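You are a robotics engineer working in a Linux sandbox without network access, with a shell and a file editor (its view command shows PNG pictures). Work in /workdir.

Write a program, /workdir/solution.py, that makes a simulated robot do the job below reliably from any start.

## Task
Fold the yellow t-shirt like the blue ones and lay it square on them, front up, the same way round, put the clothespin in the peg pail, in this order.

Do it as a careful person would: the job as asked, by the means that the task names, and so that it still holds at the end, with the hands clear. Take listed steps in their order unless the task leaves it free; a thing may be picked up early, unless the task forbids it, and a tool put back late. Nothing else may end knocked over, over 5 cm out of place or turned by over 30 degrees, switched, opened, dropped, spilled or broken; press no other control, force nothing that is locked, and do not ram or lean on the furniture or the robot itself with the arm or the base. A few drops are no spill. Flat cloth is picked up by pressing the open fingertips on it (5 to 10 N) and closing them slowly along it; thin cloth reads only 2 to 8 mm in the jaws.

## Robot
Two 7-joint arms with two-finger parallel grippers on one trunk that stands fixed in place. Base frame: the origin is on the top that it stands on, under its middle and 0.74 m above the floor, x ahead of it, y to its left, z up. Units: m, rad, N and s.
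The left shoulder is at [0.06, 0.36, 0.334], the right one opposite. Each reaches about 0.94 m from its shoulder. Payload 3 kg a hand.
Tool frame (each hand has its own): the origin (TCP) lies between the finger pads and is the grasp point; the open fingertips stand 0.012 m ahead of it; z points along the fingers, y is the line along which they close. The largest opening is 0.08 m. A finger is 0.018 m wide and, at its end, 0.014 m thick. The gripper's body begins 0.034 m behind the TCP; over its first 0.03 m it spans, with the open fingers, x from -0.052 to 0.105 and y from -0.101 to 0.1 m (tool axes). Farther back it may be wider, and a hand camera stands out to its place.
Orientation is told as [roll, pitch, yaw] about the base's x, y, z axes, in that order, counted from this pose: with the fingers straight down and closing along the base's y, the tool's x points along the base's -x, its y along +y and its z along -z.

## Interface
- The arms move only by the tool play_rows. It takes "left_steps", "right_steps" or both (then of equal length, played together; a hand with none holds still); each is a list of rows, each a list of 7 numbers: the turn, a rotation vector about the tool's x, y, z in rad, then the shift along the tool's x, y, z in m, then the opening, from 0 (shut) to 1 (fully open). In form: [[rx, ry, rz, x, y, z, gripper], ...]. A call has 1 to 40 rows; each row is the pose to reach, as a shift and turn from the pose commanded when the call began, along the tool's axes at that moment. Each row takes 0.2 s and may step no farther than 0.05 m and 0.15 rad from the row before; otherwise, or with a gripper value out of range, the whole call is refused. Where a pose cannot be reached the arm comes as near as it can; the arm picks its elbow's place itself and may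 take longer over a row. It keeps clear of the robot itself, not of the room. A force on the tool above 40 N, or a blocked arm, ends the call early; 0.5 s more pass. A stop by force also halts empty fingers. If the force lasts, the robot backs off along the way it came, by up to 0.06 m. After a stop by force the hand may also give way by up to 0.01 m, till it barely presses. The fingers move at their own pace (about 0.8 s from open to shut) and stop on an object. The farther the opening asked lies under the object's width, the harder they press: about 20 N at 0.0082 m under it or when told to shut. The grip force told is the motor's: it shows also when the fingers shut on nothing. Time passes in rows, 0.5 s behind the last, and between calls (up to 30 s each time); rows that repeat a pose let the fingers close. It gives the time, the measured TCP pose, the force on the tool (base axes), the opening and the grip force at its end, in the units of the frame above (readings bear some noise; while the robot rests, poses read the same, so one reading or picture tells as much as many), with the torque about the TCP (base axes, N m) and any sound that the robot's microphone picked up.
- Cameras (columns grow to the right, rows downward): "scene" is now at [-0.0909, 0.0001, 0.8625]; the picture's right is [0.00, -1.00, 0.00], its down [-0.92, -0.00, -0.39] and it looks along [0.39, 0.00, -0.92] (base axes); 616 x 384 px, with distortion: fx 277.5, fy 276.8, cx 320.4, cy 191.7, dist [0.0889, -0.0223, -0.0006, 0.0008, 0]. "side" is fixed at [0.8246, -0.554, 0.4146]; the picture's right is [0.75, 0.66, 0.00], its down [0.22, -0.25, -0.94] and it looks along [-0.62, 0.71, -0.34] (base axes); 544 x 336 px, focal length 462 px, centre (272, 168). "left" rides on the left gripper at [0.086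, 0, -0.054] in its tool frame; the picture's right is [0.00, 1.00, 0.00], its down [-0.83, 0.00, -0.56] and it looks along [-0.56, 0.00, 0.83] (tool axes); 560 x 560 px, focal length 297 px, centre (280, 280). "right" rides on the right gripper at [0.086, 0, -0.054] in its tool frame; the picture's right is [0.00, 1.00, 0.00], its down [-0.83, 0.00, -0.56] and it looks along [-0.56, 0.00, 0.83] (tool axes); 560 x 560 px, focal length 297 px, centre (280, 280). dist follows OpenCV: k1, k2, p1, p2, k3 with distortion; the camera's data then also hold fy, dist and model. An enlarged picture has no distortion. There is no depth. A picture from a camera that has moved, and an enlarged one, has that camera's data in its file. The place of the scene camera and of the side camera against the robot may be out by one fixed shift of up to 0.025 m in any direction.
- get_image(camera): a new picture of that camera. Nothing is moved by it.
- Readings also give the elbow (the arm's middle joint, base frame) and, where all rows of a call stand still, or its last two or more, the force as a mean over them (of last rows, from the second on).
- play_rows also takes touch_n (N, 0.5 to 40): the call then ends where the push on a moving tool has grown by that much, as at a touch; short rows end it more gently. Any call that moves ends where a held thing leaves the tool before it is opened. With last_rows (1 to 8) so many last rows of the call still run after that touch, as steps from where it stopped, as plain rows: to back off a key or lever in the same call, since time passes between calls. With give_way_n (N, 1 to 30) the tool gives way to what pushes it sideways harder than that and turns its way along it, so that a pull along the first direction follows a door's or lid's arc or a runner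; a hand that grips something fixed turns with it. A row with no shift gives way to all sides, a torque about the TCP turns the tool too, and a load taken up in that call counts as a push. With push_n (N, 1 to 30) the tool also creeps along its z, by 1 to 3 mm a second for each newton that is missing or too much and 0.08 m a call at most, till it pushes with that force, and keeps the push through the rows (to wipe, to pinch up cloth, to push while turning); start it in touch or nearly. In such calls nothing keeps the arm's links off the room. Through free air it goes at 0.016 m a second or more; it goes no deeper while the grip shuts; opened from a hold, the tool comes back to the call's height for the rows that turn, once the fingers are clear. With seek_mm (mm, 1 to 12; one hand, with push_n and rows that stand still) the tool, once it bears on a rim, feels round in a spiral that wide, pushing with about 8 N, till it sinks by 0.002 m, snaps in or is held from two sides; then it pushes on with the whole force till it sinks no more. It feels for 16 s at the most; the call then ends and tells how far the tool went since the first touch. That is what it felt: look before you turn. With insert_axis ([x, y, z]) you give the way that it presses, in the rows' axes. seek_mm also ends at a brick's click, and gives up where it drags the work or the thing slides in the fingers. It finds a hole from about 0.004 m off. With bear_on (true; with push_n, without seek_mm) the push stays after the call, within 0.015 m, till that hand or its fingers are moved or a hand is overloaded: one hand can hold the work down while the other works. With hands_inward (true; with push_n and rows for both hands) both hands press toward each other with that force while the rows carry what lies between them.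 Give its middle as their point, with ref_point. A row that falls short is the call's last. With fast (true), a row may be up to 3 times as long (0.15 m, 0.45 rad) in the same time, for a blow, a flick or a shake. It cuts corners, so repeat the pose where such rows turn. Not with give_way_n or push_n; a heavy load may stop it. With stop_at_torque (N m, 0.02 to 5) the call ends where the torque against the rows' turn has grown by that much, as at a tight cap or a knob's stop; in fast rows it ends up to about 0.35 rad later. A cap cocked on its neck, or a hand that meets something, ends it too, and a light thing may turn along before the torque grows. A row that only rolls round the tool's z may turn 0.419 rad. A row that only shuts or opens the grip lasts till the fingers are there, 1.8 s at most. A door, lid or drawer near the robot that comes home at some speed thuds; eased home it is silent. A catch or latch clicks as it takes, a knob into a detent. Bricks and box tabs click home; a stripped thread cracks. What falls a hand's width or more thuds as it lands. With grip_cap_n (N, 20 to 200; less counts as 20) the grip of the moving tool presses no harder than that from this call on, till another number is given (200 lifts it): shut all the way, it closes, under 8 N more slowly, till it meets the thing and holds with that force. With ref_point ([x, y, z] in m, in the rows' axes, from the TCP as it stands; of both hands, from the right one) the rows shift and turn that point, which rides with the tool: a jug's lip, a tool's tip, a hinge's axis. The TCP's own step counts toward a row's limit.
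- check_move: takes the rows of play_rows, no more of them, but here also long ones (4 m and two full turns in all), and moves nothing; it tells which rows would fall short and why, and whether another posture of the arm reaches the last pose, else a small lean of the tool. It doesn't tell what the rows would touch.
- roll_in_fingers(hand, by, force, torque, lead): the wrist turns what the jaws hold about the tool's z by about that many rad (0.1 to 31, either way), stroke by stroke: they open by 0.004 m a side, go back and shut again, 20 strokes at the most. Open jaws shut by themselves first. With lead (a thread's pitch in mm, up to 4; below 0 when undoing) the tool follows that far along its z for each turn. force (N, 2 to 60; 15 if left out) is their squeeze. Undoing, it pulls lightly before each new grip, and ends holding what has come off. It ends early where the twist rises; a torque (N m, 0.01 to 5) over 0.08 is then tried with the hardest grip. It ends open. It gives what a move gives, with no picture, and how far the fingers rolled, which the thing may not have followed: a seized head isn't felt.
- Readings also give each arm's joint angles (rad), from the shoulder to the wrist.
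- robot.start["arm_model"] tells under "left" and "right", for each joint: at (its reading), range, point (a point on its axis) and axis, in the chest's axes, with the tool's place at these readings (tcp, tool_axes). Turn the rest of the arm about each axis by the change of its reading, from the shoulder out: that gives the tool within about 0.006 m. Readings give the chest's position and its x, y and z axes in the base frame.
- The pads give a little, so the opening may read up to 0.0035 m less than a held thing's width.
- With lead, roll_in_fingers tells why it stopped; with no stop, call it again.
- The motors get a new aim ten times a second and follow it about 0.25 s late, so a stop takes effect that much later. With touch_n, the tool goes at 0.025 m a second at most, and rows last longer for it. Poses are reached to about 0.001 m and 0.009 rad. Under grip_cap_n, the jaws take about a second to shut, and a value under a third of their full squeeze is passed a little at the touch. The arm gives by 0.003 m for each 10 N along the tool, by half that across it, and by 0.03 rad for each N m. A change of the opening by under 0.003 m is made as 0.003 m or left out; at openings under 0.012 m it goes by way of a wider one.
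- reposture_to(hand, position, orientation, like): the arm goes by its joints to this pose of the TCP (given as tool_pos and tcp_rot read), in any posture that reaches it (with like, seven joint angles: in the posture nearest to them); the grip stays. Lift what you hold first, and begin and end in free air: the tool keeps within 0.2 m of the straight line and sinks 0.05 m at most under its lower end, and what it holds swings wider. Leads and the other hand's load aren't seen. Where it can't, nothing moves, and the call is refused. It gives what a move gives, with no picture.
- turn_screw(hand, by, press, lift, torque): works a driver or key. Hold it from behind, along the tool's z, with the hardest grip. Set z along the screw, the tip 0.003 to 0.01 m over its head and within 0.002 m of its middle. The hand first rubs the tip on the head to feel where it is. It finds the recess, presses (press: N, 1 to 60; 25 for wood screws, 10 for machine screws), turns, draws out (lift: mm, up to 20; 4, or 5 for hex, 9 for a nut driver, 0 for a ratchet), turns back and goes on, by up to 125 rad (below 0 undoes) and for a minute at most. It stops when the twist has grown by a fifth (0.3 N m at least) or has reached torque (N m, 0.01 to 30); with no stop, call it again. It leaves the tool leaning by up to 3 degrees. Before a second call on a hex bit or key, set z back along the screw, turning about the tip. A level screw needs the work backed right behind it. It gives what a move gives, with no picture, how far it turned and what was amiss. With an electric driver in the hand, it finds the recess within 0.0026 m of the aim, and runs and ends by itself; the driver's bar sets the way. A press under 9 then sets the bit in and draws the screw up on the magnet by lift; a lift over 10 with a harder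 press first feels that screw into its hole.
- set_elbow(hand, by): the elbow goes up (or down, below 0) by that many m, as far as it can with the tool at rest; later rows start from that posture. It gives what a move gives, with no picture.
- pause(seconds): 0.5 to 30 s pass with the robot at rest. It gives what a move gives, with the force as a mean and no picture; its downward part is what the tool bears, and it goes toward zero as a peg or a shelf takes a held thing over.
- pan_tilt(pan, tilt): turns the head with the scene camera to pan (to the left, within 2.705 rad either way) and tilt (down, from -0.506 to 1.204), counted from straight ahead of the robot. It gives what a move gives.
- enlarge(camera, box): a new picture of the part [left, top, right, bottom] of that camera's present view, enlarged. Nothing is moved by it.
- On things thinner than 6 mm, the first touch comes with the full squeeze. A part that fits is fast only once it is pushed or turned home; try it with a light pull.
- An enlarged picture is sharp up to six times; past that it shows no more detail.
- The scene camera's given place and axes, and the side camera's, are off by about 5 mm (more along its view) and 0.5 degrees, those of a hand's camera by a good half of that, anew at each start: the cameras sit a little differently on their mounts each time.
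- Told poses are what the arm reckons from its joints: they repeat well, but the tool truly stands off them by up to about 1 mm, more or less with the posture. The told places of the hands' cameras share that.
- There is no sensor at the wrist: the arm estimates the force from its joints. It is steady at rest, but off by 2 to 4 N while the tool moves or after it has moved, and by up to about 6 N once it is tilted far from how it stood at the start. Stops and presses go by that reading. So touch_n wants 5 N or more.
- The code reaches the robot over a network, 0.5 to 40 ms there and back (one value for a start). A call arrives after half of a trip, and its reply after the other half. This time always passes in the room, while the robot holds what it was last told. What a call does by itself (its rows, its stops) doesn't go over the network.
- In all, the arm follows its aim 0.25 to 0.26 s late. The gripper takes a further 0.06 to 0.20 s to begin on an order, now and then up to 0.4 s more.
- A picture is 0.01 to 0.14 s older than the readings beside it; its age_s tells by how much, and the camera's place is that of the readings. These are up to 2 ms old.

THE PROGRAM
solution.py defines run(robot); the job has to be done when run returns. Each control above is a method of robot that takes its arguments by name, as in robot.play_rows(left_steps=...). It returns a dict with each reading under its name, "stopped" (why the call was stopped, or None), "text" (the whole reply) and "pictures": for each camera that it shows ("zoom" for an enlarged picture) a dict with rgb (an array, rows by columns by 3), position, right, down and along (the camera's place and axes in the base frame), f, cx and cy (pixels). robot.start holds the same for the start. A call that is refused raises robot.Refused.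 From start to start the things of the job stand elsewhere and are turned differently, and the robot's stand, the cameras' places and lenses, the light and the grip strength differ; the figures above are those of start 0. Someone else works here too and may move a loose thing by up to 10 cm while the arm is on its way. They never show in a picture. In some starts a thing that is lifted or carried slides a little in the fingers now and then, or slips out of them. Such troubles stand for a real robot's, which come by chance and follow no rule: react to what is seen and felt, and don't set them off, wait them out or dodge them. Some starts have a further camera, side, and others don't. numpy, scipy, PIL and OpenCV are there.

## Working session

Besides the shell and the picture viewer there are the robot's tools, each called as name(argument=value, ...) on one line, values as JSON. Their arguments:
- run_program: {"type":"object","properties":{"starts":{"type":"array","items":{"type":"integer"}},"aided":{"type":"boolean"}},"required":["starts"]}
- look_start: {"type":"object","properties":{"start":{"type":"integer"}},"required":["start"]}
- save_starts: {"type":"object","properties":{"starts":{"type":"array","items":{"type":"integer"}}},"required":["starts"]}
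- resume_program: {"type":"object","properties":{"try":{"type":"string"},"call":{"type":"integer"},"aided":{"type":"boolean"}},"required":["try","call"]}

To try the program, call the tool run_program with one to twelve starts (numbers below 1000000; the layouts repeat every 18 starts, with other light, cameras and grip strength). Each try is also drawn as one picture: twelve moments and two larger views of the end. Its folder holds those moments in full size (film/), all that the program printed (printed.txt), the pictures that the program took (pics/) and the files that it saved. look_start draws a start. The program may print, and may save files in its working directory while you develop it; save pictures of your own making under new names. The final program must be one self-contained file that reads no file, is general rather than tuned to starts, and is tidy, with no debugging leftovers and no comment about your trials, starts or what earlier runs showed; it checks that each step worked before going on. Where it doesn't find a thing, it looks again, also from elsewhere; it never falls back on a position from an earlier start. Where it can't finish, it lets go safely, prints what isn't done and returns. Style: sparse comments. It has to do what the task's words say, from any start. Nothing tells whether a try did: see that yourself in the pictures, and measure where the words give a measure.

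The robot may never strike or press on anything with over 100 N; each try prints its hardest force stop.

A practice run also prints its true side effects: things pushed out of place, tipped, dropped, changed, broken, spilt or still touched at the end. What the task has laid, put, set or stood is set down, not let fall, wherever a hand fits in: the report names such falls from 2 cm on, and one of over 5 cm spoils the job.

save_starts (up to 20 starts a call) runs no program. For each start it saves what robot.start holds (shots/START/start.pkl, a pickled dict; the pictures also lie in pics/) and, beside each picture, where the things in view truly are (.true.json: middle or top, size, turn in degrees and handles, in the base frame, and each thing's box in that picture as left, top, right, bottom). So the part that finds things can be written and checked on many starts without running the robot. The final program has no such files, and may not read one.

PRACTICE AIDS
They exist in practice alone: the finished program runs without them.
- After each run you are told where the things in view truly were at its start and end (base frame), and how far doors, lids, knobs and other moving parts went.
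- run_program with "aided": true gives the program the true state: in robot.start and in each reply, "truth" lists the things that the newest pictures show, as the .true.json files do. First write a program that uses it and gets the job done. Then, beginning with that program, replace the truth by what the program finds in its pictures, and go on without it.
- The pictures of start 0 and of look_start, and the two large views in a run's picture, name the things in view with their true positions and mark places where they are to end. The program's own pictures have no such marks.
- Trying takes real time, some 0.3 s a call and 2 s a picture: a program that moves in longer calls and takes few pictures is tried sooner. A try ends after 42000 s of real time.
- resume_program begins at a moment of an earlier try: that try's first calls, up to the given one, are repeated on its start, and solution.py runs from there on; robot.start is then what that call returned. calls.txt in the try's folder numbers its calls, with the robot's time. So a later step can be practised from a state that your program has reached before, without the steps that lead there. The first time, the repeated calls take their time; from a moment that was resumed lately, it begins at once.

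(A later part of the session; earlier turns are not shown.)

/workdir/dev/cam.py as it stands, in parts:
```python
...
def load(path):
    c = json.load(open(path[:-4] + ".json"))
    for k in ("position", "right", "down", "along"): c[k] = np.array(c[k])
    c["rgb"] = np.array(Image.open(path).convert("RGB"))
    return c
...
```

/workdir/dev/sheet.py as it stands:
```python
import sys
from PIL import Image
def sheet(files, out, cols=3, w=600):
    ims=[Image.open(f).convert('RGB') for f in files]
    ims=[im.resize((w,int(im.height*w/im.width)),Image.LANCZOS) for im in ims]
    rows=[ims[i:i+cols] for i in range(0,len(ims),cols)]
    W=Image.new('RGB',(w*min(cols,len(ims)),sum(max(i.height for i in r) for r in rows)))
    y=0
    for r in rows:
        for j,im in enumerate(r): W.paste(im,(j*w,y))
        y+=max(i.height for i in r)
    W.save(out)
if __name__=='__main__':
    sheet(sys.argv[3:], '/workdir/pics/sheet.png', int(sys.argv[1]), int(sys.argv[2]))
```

View /workdir/pics/sheet.png

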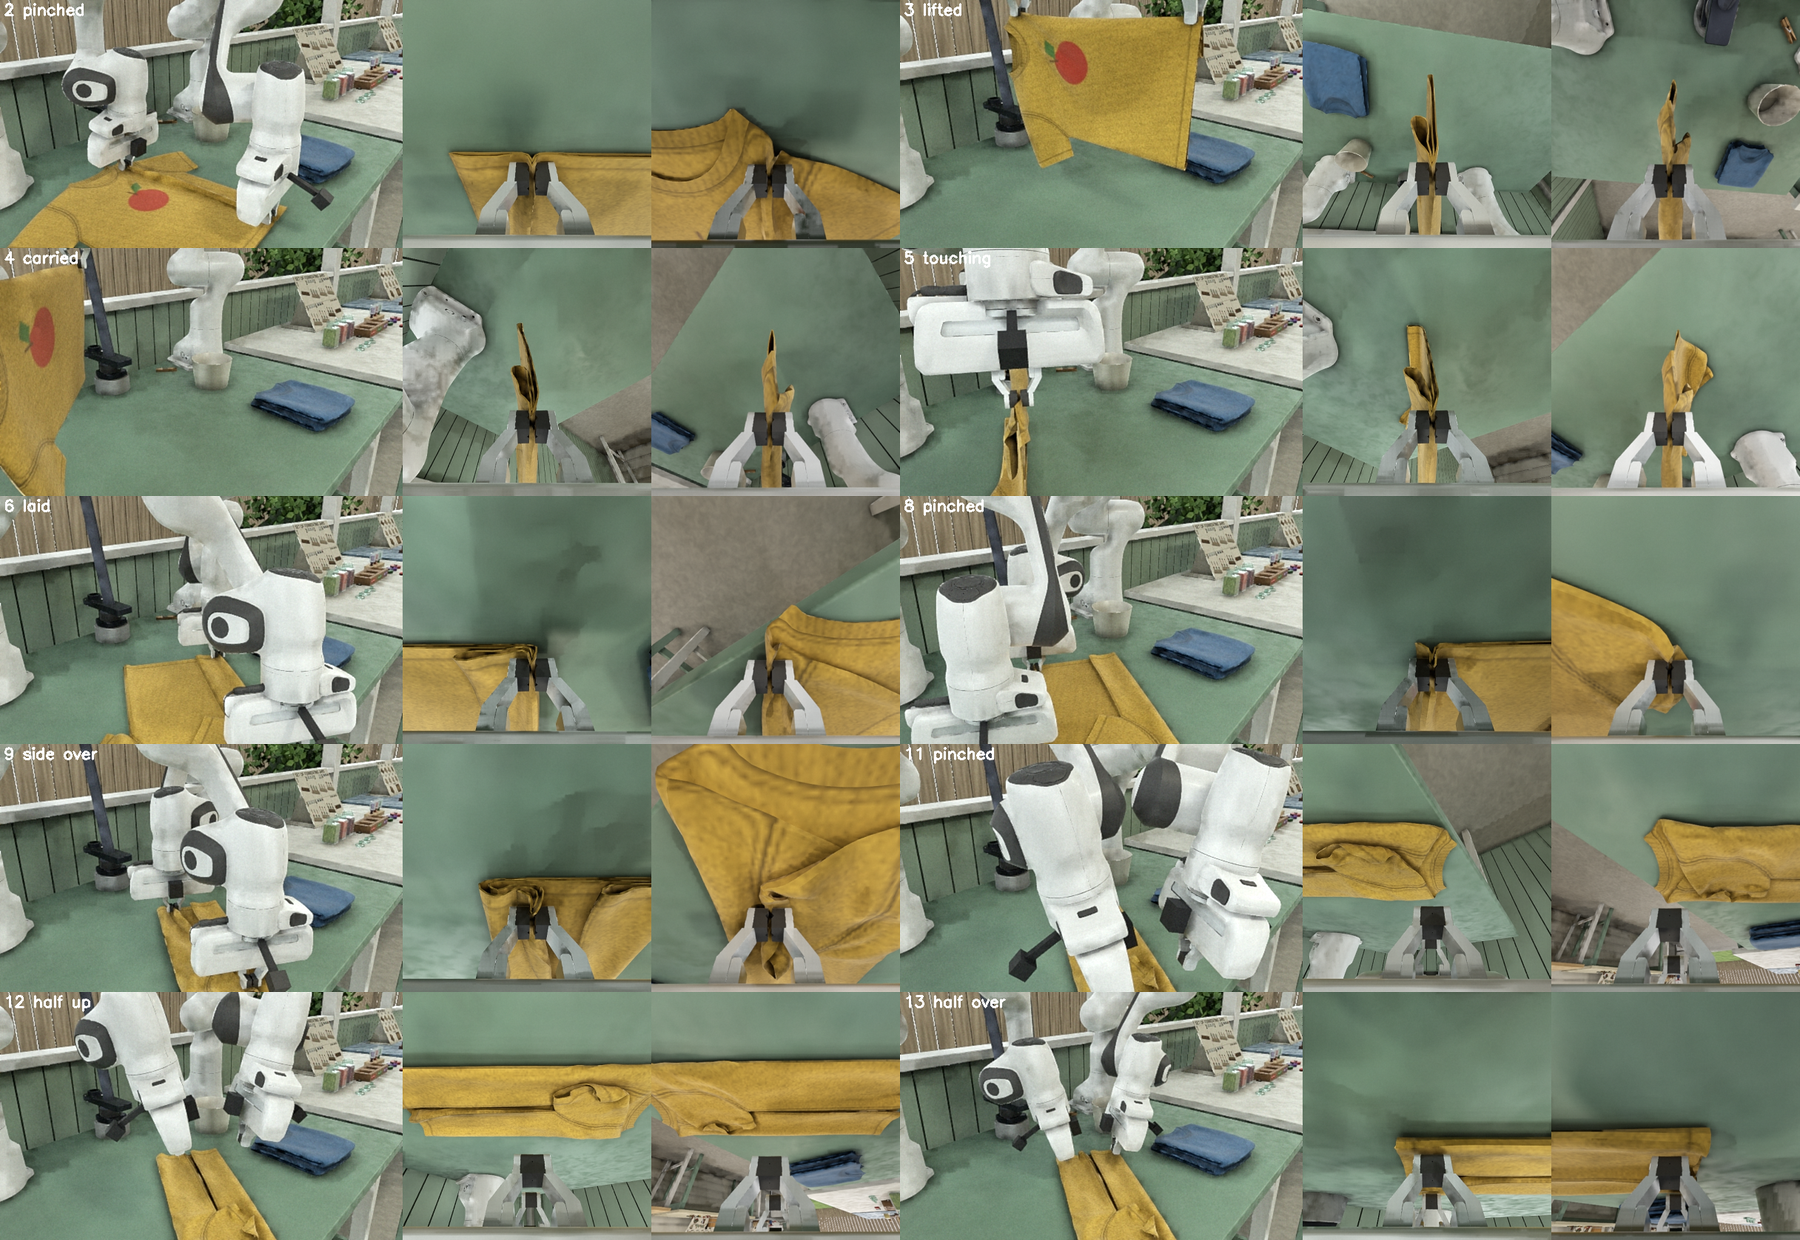

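```bash
cd /workdir; grep -n -A3 "t=61.4" runs/010_start0/printed.txt | cut -c1-700; grep -n -A3 "t=63.5" runs/010_start0/printed.txt | cut -c1-400; grep -v "^    [lr] " runs/010_start3/printed.txt | cut -c1-200 | sed -n 18,45p; grep -n -B3 -A3 "TEXT" runs/010_start*/printed.txt | cut -c1-330
```

```text
59:t=61.4 wall=1150 rows=22 stop=None
60-    l [0.649, -0.148, 0.125, -0.003, -0.249, -2.184]  err 0.102/0.00 F [-0.0, -2.0, 1.0] op 0.035 q [0.18, 1.21, 0.9, 1.04, -0.63, 1.16, -1.3] e [0.36, 0.24, 0.4]
61-    r [0.578, -0.252, 0.112, 0.002, -0.252, 0.962]  err 0.089/0.00 F [1.0, -1.0, -0.0] op 0.0347 q [0.31, 0.3, -0.08, 2.38, 0.61, 0.34, -1.3] e [0.22, -0.31, 0.61]
62-    TEXT time: 61.4 | left_tool_pos: [0.6493, -0.1477, 0.1249] | left_tcp_rot: [-0.003, -0.249, -2.184] | left_contact_force: [-0.1, -1.9, 0.6] | left_wrist_torque: [0.26, -0.04, 0.06] | left_opening: 0.035 | left_grasp_force: 0.1 | left_joint angles: [0.18, 1.211, 0.897, 1.045, -0.632, 1.161, -1.3] | left_elbow: [0.3572, 0.24, 0.3972] | left hand out of reach, approached as far as the arm can: row 18 (row 18: the arm would meet the other arm; short by 0.013 m and 0.0 rad) | right_tool_pos: [0.5775, -0.252, 0.1122] | right_tc
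63:t=63.5 wall=1158 rows=0 stop=None
64-    l [0.647, -0.15, 0.114, -0.005, -0.249, -2.184]  F [0.0, -2.0, 1.0] op 0.0 q [0.19, 1.23, 0.89, 1.04, -0.63, 1.15, -1.3] e [0.36, 0.24, 0.39]
65-    r [0.579, -0.249, 0.102, 0.004, -0.25, 0.963]  F [0.0, -1.0, -0.0] op 0.0 q [0.3, 0.32, -0.07, 2.37, 0.63, 0.32, -1.31] e [0.23, -0.31, 0.61]
66--- snap 11 pinched
-- show 7 turned frame [0.628, -0.155] 145.3 [{'centre': [0.439, -0.071, 0.004], 'corners': [[0.66, -0.087, 0.016], [0.322, 0.158, 0.012], [0.175, -0.043, 0.012], [0.415, -0.297, 0.004]], 'top_z': 0.0
## side sleeve=[0.115, 0.229] hem=[0.417, 0.146]
t=50.3 wall=919 rows=12 stop=None
t=53.3 wall=1015 rows=0 stop=None
-- snap 8 pinched
t=57.2 wall=1167 rows=16 stop=None
-- snap 9 side over
t=59.1 wall=1233 rows=5 stop=None
t=61.4 wall=1246 rows=6 stop=None
-- show 10 strip frame [0.445, -0.033] 326.1 [{'centre': [0.454, -0.044, 0.008], 'corners': [[0.654, -0.093, 0.016], [0.315, 0.151, 0.011], [0.219, 0.02, 0.002], [0.586, -0.217, 0.002]], 'top_z': 0.03
## half w=[0.062, -0.066] top=[0.219, 0.218] hem=[-0.217, -0.224] lower=0.000
t=67.5 wall=1273 rows=22 stop=None
    TEXT time: 67.5 | left_tool_pos: [0.6428, -0.0873, 0.0444] | left_tcp_rot: [0.004, -0.25, -2.155] | left_contact_force: [-0.7, 0.4, 1.8] | left_wrist_torque: [0.0, 0.1, -0.03] | left_opening: 0.03
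t=69.8 wall=1325 rows=0 stop=None
-- snap 11 pinched
t=72.5 wall=1351 rows=9 stop=None
-- snap 12 half up
t=75.1 wall=1368 rows=9 stop=None
-- snap 13 half over
t=77.0 wall=1401 rows=5 stop=None
t=80.5 wall=1409 rows=11 stop=None
-- show 14 pile frame [0.52, 0.276] 350.7 [{'centre': [0.454, -0.045, 0.007], 'corners': [[0.654, -0.092, 0.016], [0.315, 0.151, 0.011], [0.219, 0.019, 0.014], [0.591, -0.217, 0.002]], 'top_z': 0.03, 
t=84.5 wall=1424 rows=10 stop=None
-- show 15 bundle frame [0.443, -0.036] 324.3 [{'centre': [0.454, -0.045, 0.007], 'corners': [[0.654, -0.092, 0.016], [0.315, 0.151, 0.011], [0.219, 0.019, 0.014], [0.591, -0.217, 0.002]], 'top_z': 0.
## bundle length=0.429 width=0.168
t=87.8 wall=1443 rows=12 stop=None
t=95.0 wall=1624 rows=0 stop=None
-- snap 16 pinched
runs/010_start0/printed.txt-59-t=61.4 wall=1150 rows=22 stop=None
runs/010_start0/printed.txt-60-    l [0.649, -0.148, 0.125, -0.003, -0.249, -2.184]  err 0.102/0.00 F [-0.0, -2.0, 1.0] op 0.035 q [0.18, 1.21, 0.9, 1.04, -0.63, 1.16, -1.3] e [0.36, 0.24, 0.4]
runs/010_start0/printed.txt-61-    r [0.578, -0.252, 0.112, 0.002, -0.252, 0.962]  err 0.089/0.00 F [1.0, -1.0, -0.0] op 0.0347 q [0.31, 0.3, -0.08, 2.38, 0.61, 0.34, -1.3] e [0.22, -0.31, 0.61]
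runs/010_start0/printed.txt:62:    TEXT time: 61.4 | left_tool_pos: [0.6493, -0.1477, 0.1249] | left_tcp_rot: [-0.003, -0.249, -2.184] | left_contact_force: [-0.1, -1.9, 0.6] | left_wrist_torque: [0.26, -0.04, 0.06] | left_opening: 0.035 | left_grasp_force: 0.1 | left_joint angles: [0.18, 1.211, 0.897, 1.045, -0.632, 1.161, -1.3
runs/010_start0/printed.txt-63-t=63.5 wall=1158 rows=0 stop=None
runs/010_start0/printed.txt-64-    l [0.647, -0.15, 0.114, -0.005, -0.249, -2.184]  F [0.0, -2.0, 1.0] op 0.0 q [0.19, 1.23, 0.89, 1.04, -0.63, 1.15, -1.3] e [0.36, 0.24, 0.39]
runs/010_start0/printed.txt-65-    r [0.579, -0.249, 0.102, 0.004, -0.25, 0.963]  F [0.0, -1.0, -0.0] op 0.0 q [0.3, 0.32, -0.07, 2.37, 0.63, 0.32, -1.31] e [0.23, -0.31, 0.61]
--
runs/010_start14/printed.txt-89-t=101.1 wall=1888 rows=0 stop=stopped in row 5 (left hand): the held thing left the tool; the commanded pose is now the measured one
runs/010_start14/printed.txt-90-    l [0.282, 0.112, 0.022, 0.005, -0.244, -2.07]  F [-1.0, 1.0, 4.0] op 0.0125 q [0.01, 0.4, 0.59, 2.89, -0.2, -0.12, -1.31] e [0.25, 0.31, 0.6]
runs/010_start14/printed.txt-91-    r [0.218, -0.01, 0.02, -0.009, -0.255, 1.073]  F [0.0, -3.0, 2.0] op 0.0114 q [1.32, 0.43, -0.18, 2.82, -0.12, -0.36, 0.22] e [0.12, -0.16, 0.59]
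runs/010_start14/printed.txt:92:    TEXT time: 101.1 | left_tool_pos: [0.2818, 0.1118, 0.0218] | left_tcp_rot: [0.005, -0.244, -2.07] | left_contact_force: [-1.4, 1.3, 4.4] | left_mean force: [-0.75, 0.39, 3.35] | left_wrist_torque: [-0.23, -0.27, 0.17] | left_opening: 0.0125 | left_grasp_force: 0.7 | left_joint angles: [0.007, 
runs/010_start14/printed.txt-93--- snap 16 pinched
runs/010_start14/printed.txt-94-t=103.3 wall=1995 rows=4 stop=None
runs/010_start14/printed.txt-95-    l [0.325, 0.09, 0.124, -0.002, -0.248, -2.069]  err 0.001/0.00 F [-2.0, 1.0, 1.0] op 0.007 q [-1.05, 0.32, 1.65, 2.82, -0.22, 0.33, -1.26] e [0.18, 0.4, 0.64]
--
runs/010_start3/printed.txt-59-t=67.5 wall=1273 rows=22 stop=None
runs/010_start3/printed.txt-60-    l [0.643, -0.087, 0.044, 0.004, -0.25, -2.155]  err 0.022/0.01 F [-1.0, 0.0, 2.0] op 0.0349 q [0.01, 1.22, 0.87, 1.32, -0.7, 0.95, -1.27] e [0.38, 0.29, 0.39]
runs/010_start3/printed.txt-61-    r [0.568, -0.195, 0.031, -0.005, -0.251, 0.983]  err 0.008/0.00 F [-2.0, 0.0, 0.0] op 0.0354 q [0.55, 0.54, -0.15, 2.26, 1.03, 0.24, -1.55] e [0.27, -0.25, 0.56]
runs/010_start3/printed.txt:62:    TEXT time: 67.5 | left_tool_pos: [0.6428, -0.0873, 0.0444] | left_tcp_rot: [0.004, -0.25, -2.155] | left_contact_force: [-0.7, 0.4, 1.8] | left_wrist_torque: [0.0, 0.1, -0.03] | left_opening: 0.0349 | left_grasp_force: 0.2 | left_joint angles: [0.01, 1.222, 0.867, 1.319, -0.703, 0.948, -1.269] 
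runs/010_start3/printed.txt-63-t=69.8 wall=1325 rows=0 stop=None
runs/010_start3/printed.txt-64-    l [0.642, -0.089, 0.037, 0.002, -0.25, -2.155]  F [1.0, 1.0, 2.0] op 0.0 q [0.02, 1.23, 0.86, 1.31, -0.7, 0.94, -1.27] e [0.38, 0.29, 0.39]
runs/010_start3/printed.txt-65-    r [0.57, -0.193, 0.021, -0.003, -0.251, 0.983]  F [-3.0, 1.0, 1.0] op 0.0 q [0.53, 0.57, -0.13, 2.24, 1.05, 0.23, -1.57] e [0.27, -0.25, 0.56]
```

```bash
cd /workdir; python3 dev/sheet.py 2 900 runs/010_start8/{show_07,show_10,snap_11,snap_12,snap_13,show_15,snap_16,snap_17,snap_18,snap_19,snap_21,show_22}.png
```

```text
(no output)
```

View /workdir/pics/sheet.png

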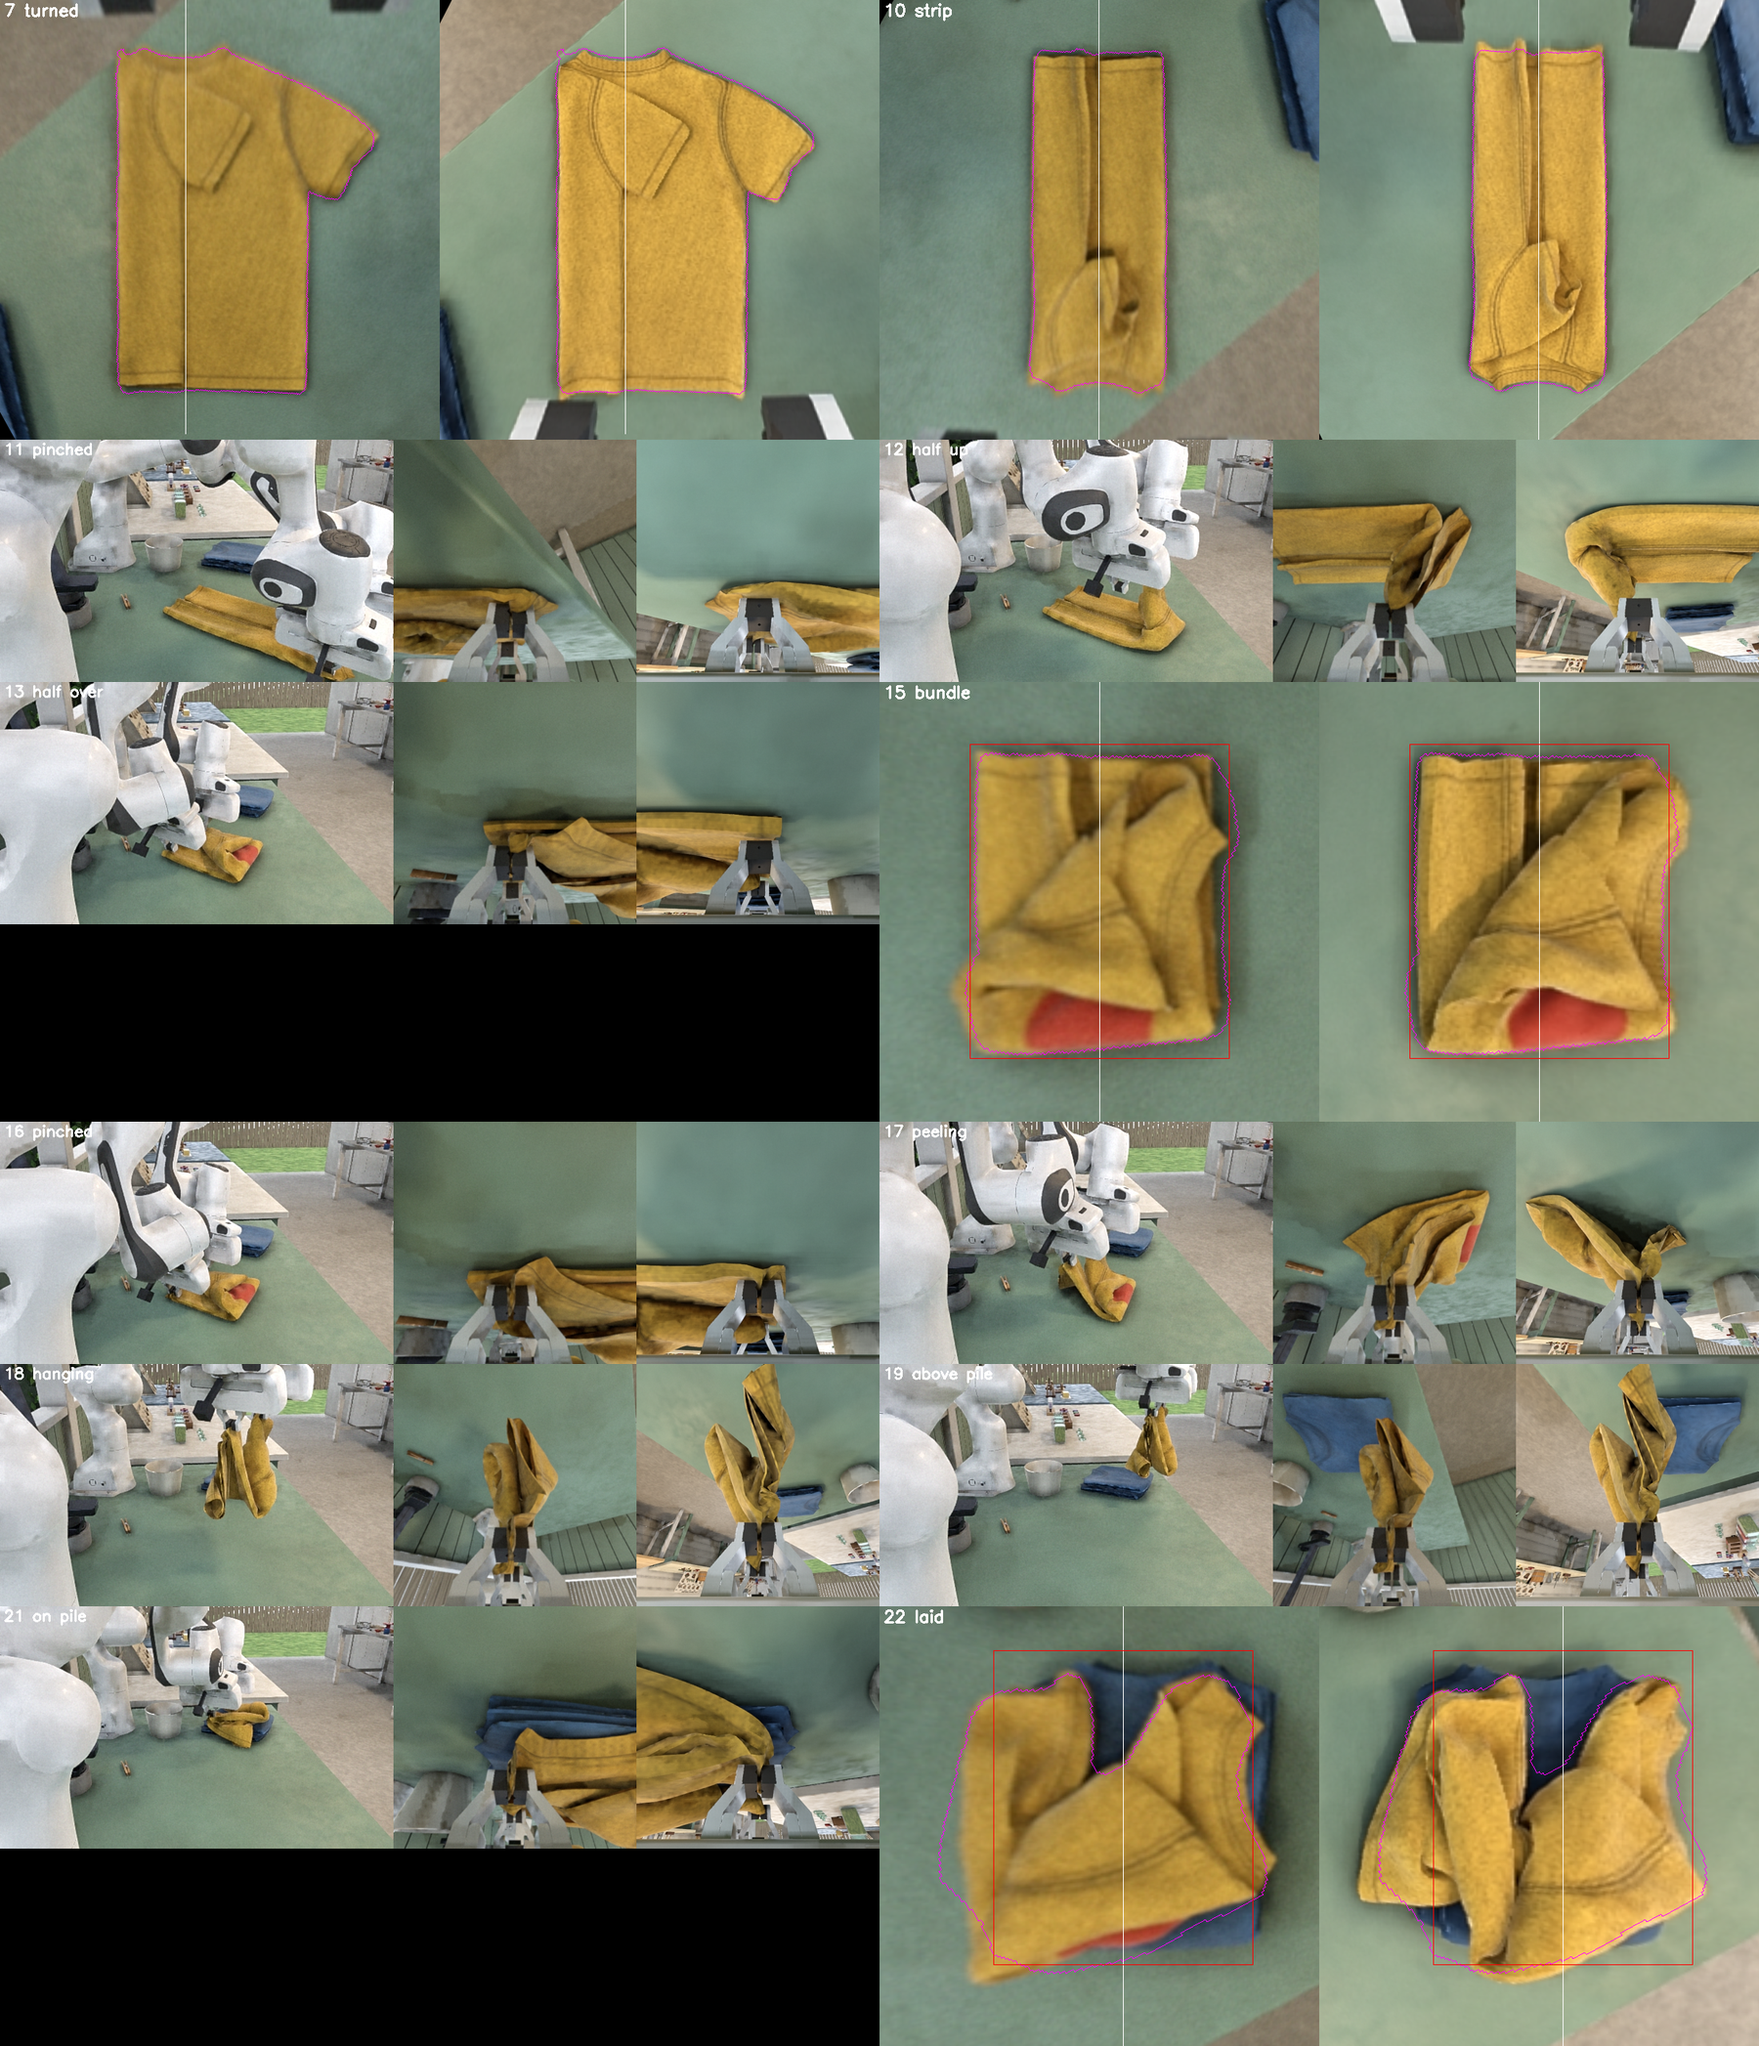

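```bash
cd /workdir; python3 - <<'E'
import re,glob
for s in (0,3,8,12,14,2,15,7):
    L=open(f'runs/010_start{s}/printed.txt').read().split('\n')
    print('start',s)
    idx=[i for i,l in enumerate(L) if l.startswith('t=')]
    for k,i in enumerate(idx):
        if 'rows=0' in L[i]:
            t=lambda j: float(L[j].split()[0][2:])
            w=lambda j: float(L[j].split()[1][5:])
            out=f"  dt={t(i)-t(idx[k-1]):.1f} wall={w(i)-w(idx[k-1]):.0f} "
            for d in (1,2):
                g=lambda j: (eval(re.search(r'\[[^\]]*\]',L[j+d]).group(0))[2], re.search(r'F (\[[^\]]*\])',L[j+d]).group(1), re.search(r'op (\S+)',L[j+d]).group(1))
                a,b,c=g(idx[k-1]),g(i),g(idx[k+1])
                out+=f" | z {a[0]:.3f} Fz {eval(a[1])[2]:.0f} -> {b[0]:.3f} Fz {eval(b[1])[2]:.0f} op {float(b[2])*1000:.1f} next {float(c[2])*1000:.1f}"
            print(out, 'STOP' if 'stopped' in L[i] else '')
E
```

```text
start 0
  dt=2.9 wall=190  | z 0.019 Fz 2 -> 0.015 Fz 5 op 4.6 next 4.4 | z 0.020 Fz 1 -> 0.017 Fz 2 op 3.7 next 3.7 
  dt=7.1 wall=185  | z 0.018 Fz 1 -> 0.015 Fz 7 op 4.1 next 3.9 | z 0.019 Fz 1 -> 0.015 Fz 8 op 3.0 next 3.0 
  dt=2.1 wall=8  | z 0.125 Fz 1 -> 0.114 Fz 1 op 0.0 next 0.0 | z 0.112 Fz -0 -> 0.102 Fz -0 op 0.0 next 0.0 
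  dt=7.1 wall=163  | z 0.029 Fz 1 -> 0.018 Fz 7 op 0.9 next 0.5 | z 0.030 Fz 0 -> 0.019 Fz 7 op 3.5 next 3.2 
start 3
  dt=6.9 wall=311  | z 0.019 Fz 2 -> 0.015 Fz 7 op 3.6 next 3.6 | z 0.019 Fz 1 -> 0.016 Fz 10 op 3.5 next 3.5 
  dt=3.0 wall=96  | z 0.018 Fz 2 -> 0.015 Fz 7 op 3.8 next 3.8 | z 0.018 Fz 0 -> 0.015 Fz 6 op 2.5 next 2.5 
  dt=2.3 wall=52  | z 0.044 Fz 2 -> 0.037 Fz 2 op 0.0 next 0.0 | z 0.031 Fz 0 -> 0.021 Fz 1 op 0.0 next 0.0 
  dt=7.2 wall=181  | z 0.030 Fz 2 -> 0.017 Fz 9 op 2.0 next 0.0 | z 0.031 Fz 1 -> 0.018 Fz 7 op 2.0 next 0.0 
start 8
  dt=2.7 wall=183  | z 0.018 Fz 0 -> 0.015 Fz 8 op 3.6 next 3.6 | z 0.019 Fz 2 -> 0.016 Fz 7 op 3.6 next 3.6 
  dt=6.9 wall=160  | z 0.019 Fz 0 -> 0.015 Fz 7 op 3.6 next 3.4 | z 0.019 Fz 1 -> 0.015 Fz 7 op 2.4 next 2.4 
  dt=7.2 wall=198  | z 0.021 Fz 3 -> 0.018 Fz 7 op 2.0 next 2.0 | z 0.023 Fz -1 -> 0.018 Fz 7 op 0.0 next 0.0 
  dt=7.5 wall=292  | z 0.030 Fz 2 -> 0.022 Fz 7 op 4.0 next 4.0 | z 0.031 Fz 0 -> 0.018 Fz 7 op 3.2 next 3.0 
start 12
  dt=2.1 wall=137  | z 0.018 Fz -0 -> 0.015 Fz 5 op 4.1 next 4.1 | z 0.020 Fz -0 -> 0.016 Fz 2 op 3.9 next 3.7 
  dt=7.1 wall=183  | z 0.019 Fz 2 -> 0.015 Fz 10 op 2.5 next 2.5 | z 0.020 Fz -1 -> 0.015 Fz 7 op 2.3 next 2.3 
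  dt=7.1 wall=182  | z 0.023 Fz 2 -> 0.017 Fz 7 op 2.5 next 2.5 | z 0.023 Fz 1 -> 0.018 Fz 7 op 3.9 next 1.8 
  dt=7.2 wall=301  | z 0.030 Fz 1 -> 0.021 Fz 7 op 6.9 next 6.7 | z 0.030 Fz 1 -> 0.021 Fz 7 op 4.6 next 4.1 
start 14
  dt=2.1 wall=126  | z 0.018 Fz 0 -> 0.015 Fz 6 op 3.5 next 3.5 | z 0.020 Fz -2 -> 0.017 Fz 1 op 3.8 next 3.8 
  dt=7.5 wall=214  | z 0.019 Fz 1 -> 0.015 Fz 7 op 2.6 next 2.6 | z 0.019 Fz -1 -> 0.015 Fz 7 op 2.6 next 2.6 
  dt=6.9 wall=186  | z 0.024 Fz 1 -> 0.018 Fz 7 op 3.2 next 3.0 | z 0.022 Fz -0 -> 0.018 Fz 7 op 2.2 next 2.2 
  dt=3.3 wall=94  | z 0.029 Fz 1 -> 0.022 Fz 4 op 12.5 next 7.0 | z 0.029 Fz -1 -> 0.020 Fz 2 op 11.4 next 5.4 STOP
start 2
  dt=7.6 wall=292  | z 0.021 Fz 1 -> 0.017 Fz 6 op 3.7 next 3.7 | z 0.019 Fz 0 -> 0.015 Fz 20 op 3.5 next 3.5 
  dt=2.8 wall=72  | z 0.019 Fz 1 -> 0.015 Fz 6 op 3.4 next 3.4 | z 0.019 Fz 0 -> 0.015 Fz 13 op 3.7 next 3.7 
  dt=7.1 wall=218  | z 0.023 Fz 1 -> 0.018 Fz 9 op 2.5 next 2.4 | z 0.022 Fz 0 -> 0.018 Fz 8 op 3.2 next 2.6 
  dt=3.6 wall=108  | z 0.030 Fz 2 -> 0.022 Fz 8 op 4.7 next 4.7 | z 0.031 Fz 2 -> 0.022 Fz 7 op 4.6 next 4.3 
start 15
  dt=7.1 wall=317  | z 0.021 Fz 1 -> 0.017 Fz 3 op 3.4 next 3.4 | z 0.018 Fz 0 -> 0.014 Fz 7 op 4.7 next 4.6 
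  dt=6.9 wall=219  | z 0.021 Fz -1 -> 0.015 Fz 7 op 2.5 next 2.4 | z 0.019 Fz 0 -> 0.014 Fz 5 op 3.3 next 3.3 
  dt=7.6 wall=183  | z 0.022 Fz -1 -> 0.018 Fz 6 op 2.5 next 2.5 | z 0.023 Fz 0 -> 0.017 Fz 9 op 2.7 next 2.6 
  dt=3.3 wall=189  | z 0.029 Fz 0 -> 0.020 Fz 9 op 4.0 next 3.9 | z 0.030 Fz 1 -> 0.021 Fz 7 op 4.3 next 4.2 
start 7
  dt=3.1 wall=194  | z 0.021 Fz -2 -> 0.017 Fz 8 op 3.6 next 3.6 | z 0.019 Fz 0 -> 0.015 Fz 8 op 4.1 next 4.1 
  dt=7.4 wall=181  | z 0.019 Fz -0 -> 0.015 Fz 6 op 2.9 next 2.9 | z 0.018 Fz -1 -> 0.014 Fz 7 op 2.9 next 2.9 
  dt=7.4 wall=206  | z 0.022 Fz -1 -> 0.018 Fz 8 op 3.4 next 3.4 | z 0.022 Fz -1 -> 0.017 Fz 7 op 4.1 next 2.9 
  dt=8.3 wall=431  | z 0.031 Fz -1 -> 0.021 Fz 8 op 6.7 next 5.5 | z 0.030 Fz -0 -> 0.021 Fz 8 op 7.2 next 5.8 
```

```bash
cd /workdir; python3 dev/sheet.py 2 900 runs/010_start{12,14,2,15,7}/{show_15,show_22}.png
```

```text
(no output)
```

View /workdir/pics/sheet.png

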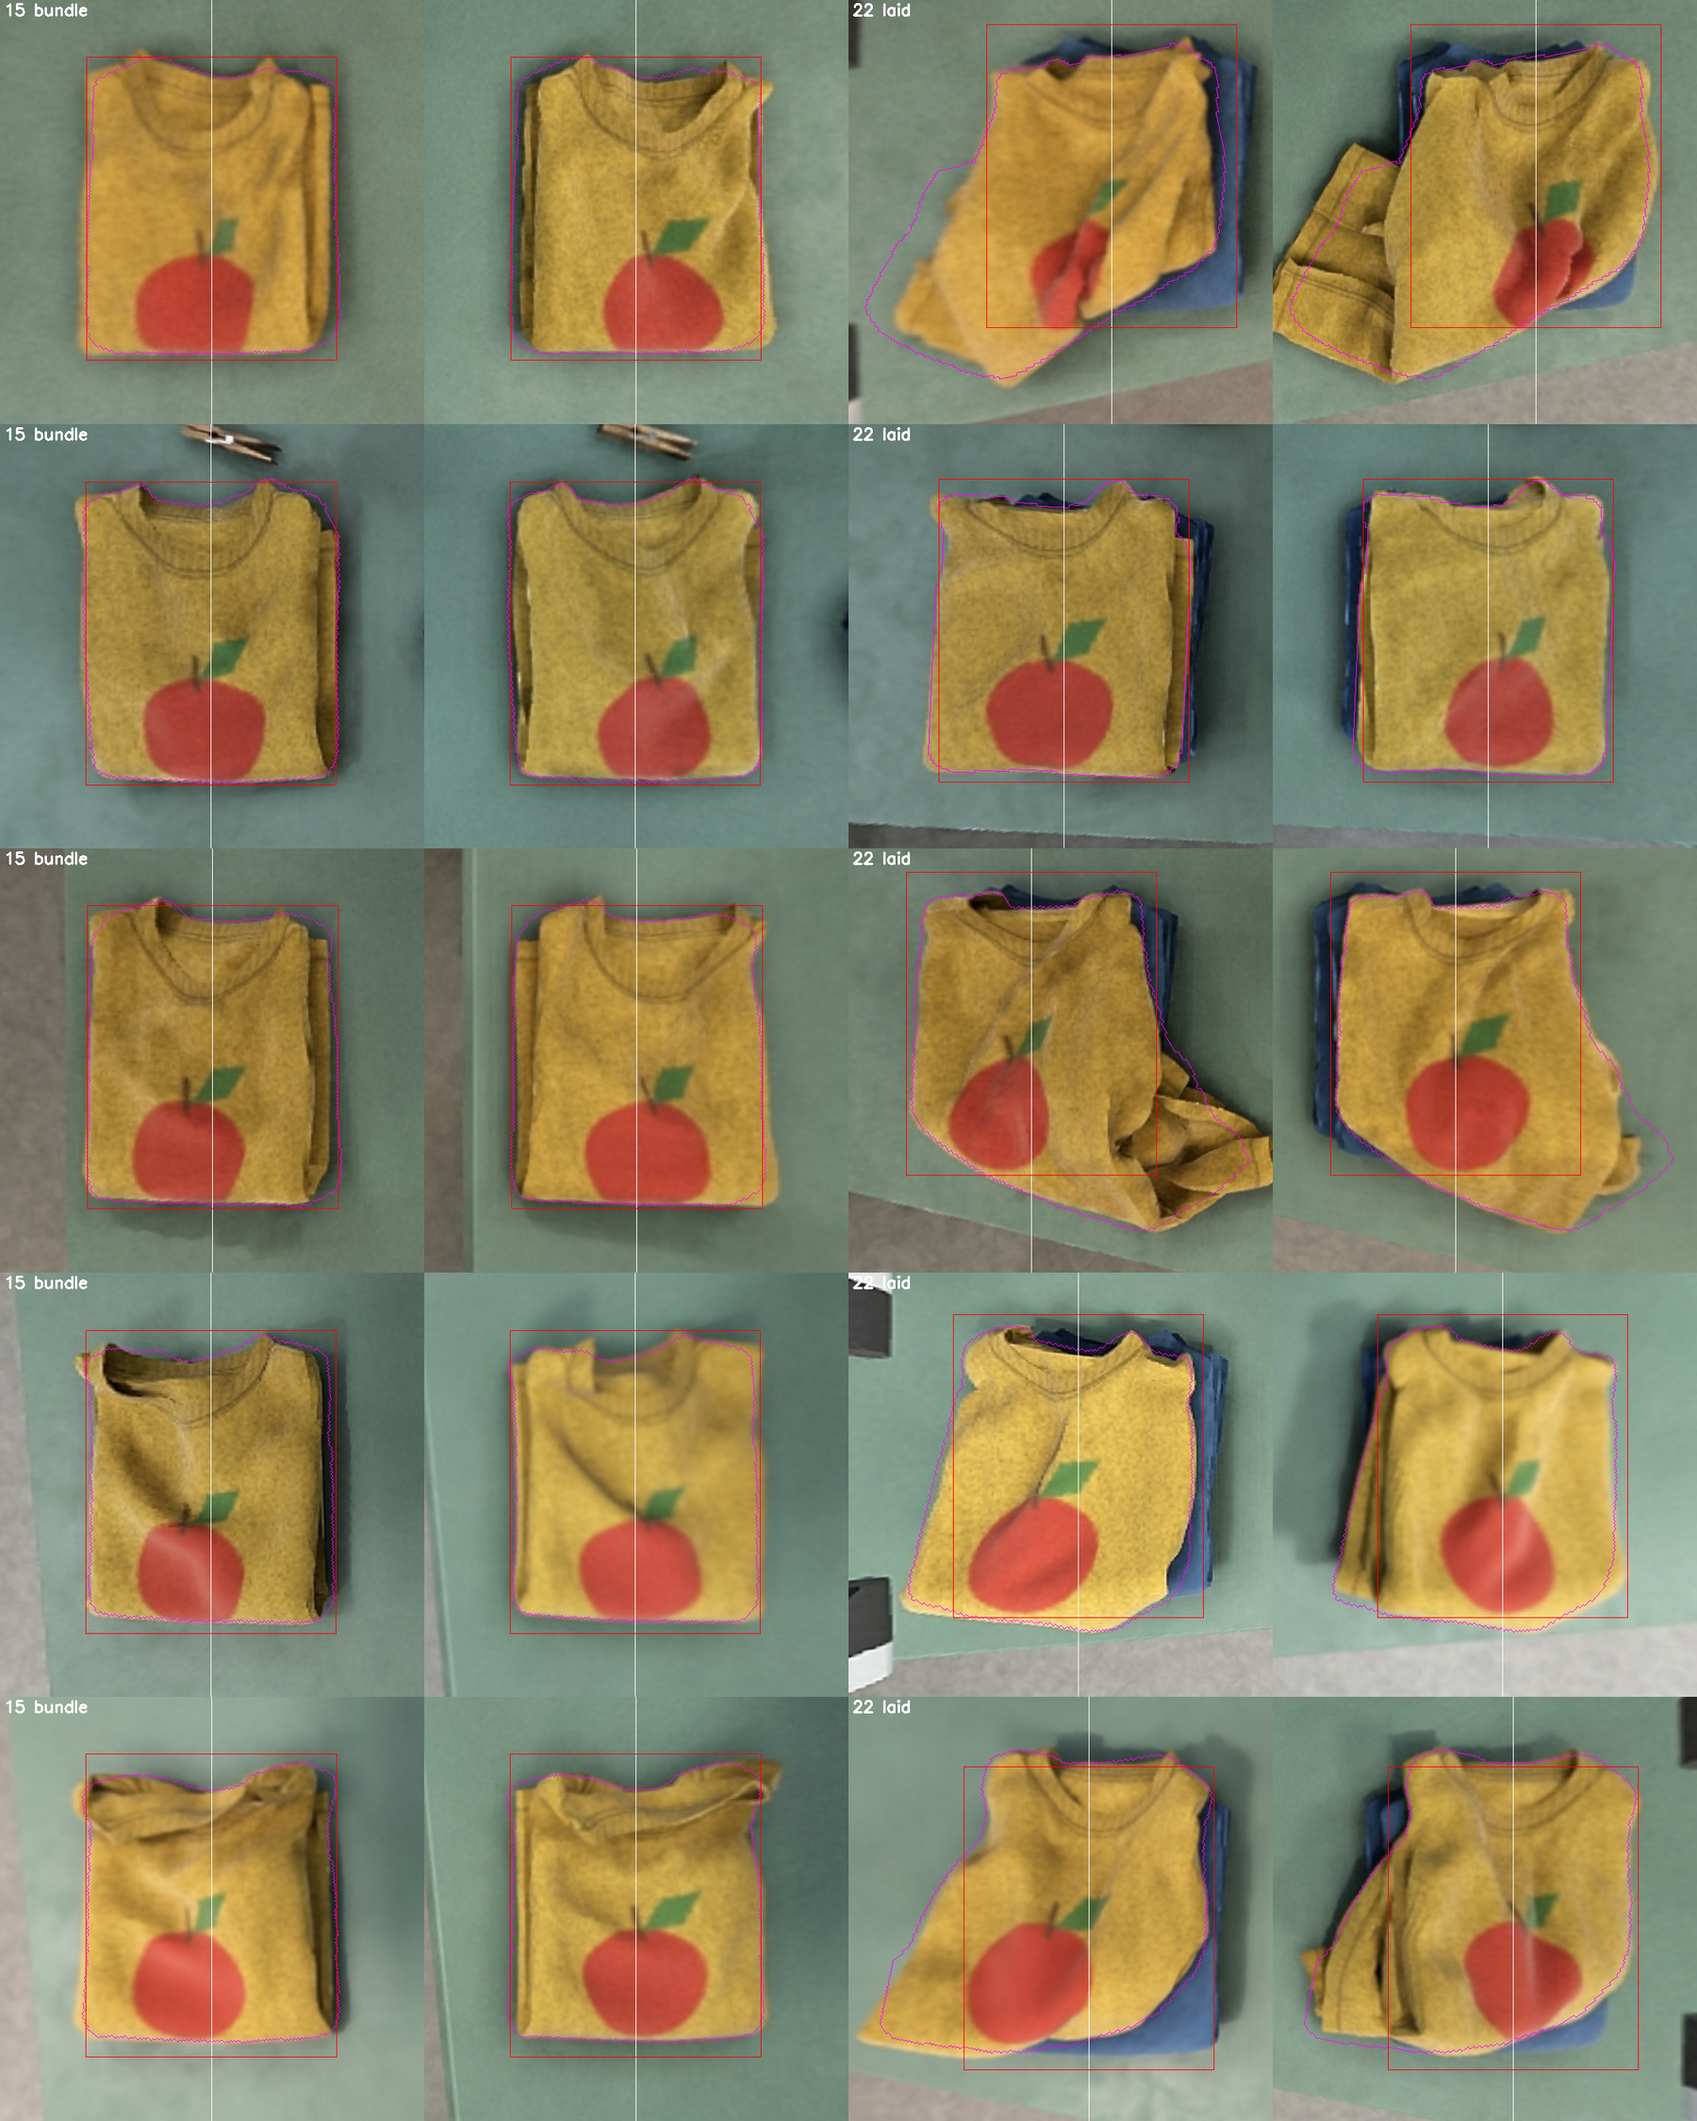

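```bash
cd /workdir; cut -c1-90 runs/010_start2/calls.txt | awk 'NR>44' | head -60; grep -E "^##|^-- show" runs/010_start2/printed.txt | cut -c1-120;  python3 -c "
import json,glob
for t in json.load(open(glob.glob('shots/2/pics/*scene.true.json')[0])): print(t)" | cut -c1-600
```

```text
45 54.1 s get_image
46 54.2 s get_image
47 60.6 s play_rows
48 67.7 s play_rows
49 67.7 s get_image
50 67.8 s get_image
51 67.8 s get_image
52 71.1 s play_rows
53 71.1 s get_image
54 71.2 s get_image
55 71.2 s get_image
56 73.5 s play_rows
57 73.5 s get_image
58 73.6 s get_image
59 73.6 s get_image
60 75.8 s play_rows
61 81.0 s play_rows
62 81.1 s get_image
63 81.2 s get_image
64 81.5 s get_image
65 85.5 s play_rows
66 85.5 s get_image
67 85.6 s get_image
68 85.7 s get_image
69 89.2 s play_rows
70 92.8 s play_rows
71 92.8 s get_image
72 92.8 s get_image
73 92.8 s get_image
74 95.0 s play_rows
75 95.0 s get_image
76 95.0 s get_image
77 95.0 s get_image
78 97.0 s play_rows
79 97.0 s get_image
80 97.0 s get_image
81 97.0 s get_image
82 100.7 s play_rows
83 100.7 s get_image
84 100.8 s get_image
85 100.8 s get_image
86 103.0 s play_rows
87 103.1 s get_image
88 103.1 s get_image
89 103.1 s get_image
90 104.7 s play_rows
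91 104.7 s get_image
92 104.7 s get_image
93 104.7 s get_image
94 106.8 s play_rows
95 108.8 s play_rows
96 108.8 s get_image
97 108.9 s get_image
98 109.0 s get_image
-- show 1 shirt frame [0.18, 0.247] 312.7 [{'centre': [0.318, 0.097, 0.002], 'corners': [[0.597, 0.038, 0.002], [0.427, 
## plan risk=1.177 at=[0.59, 0.19] angle=-135.000 side=-1 order=1 least=0.006 which=[ 0 35 44 65]
-- show 7 turned frame [0.604, 0.176] -134.1 [{'centre': [0.438, 0.051, 0.004], 'corners': [[0.363, -0.196, 0.009], [0.6
## side sleeve=[0.12, -0.219] hem=[0.419, -0.144]
-- show 10 strip frame [0.448, 0.023] 45.0 [{'centre': [0.453, 0.03, 0.007], 'corners': [[0.353, -0.192, 0.004], [0.644,
## half w=[0.062, -0.066] top=[0.222, 0.213] hem=[-0.227, -0.224] lower=0.001
-- show 14 pile frame [0.66, 0.335] 328.9 [{'centre': [0.369, -0.053, 0.013], 'corners': [[0.348, -0.185, 0.023], [0.5, 
-- show 15 bundle frame [0.364, -0.058] 44.9 [{'centre': [0.369, -0.053, 0.013], 'corners': [[0.348, -0.185, 0.023], [0.
## bundle length=0.222 width=0.187
-- show 22 laid frame [0.66, 0.335] 328.9 [{'centre': [0.712, 0.337, 0.051], 'corners': [[0.821, 0.302, 0.032], [0.858, 
## laid length=0.233 width=0.193 off=[0.019, 0.009] turn=1.158
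time_s
things
```

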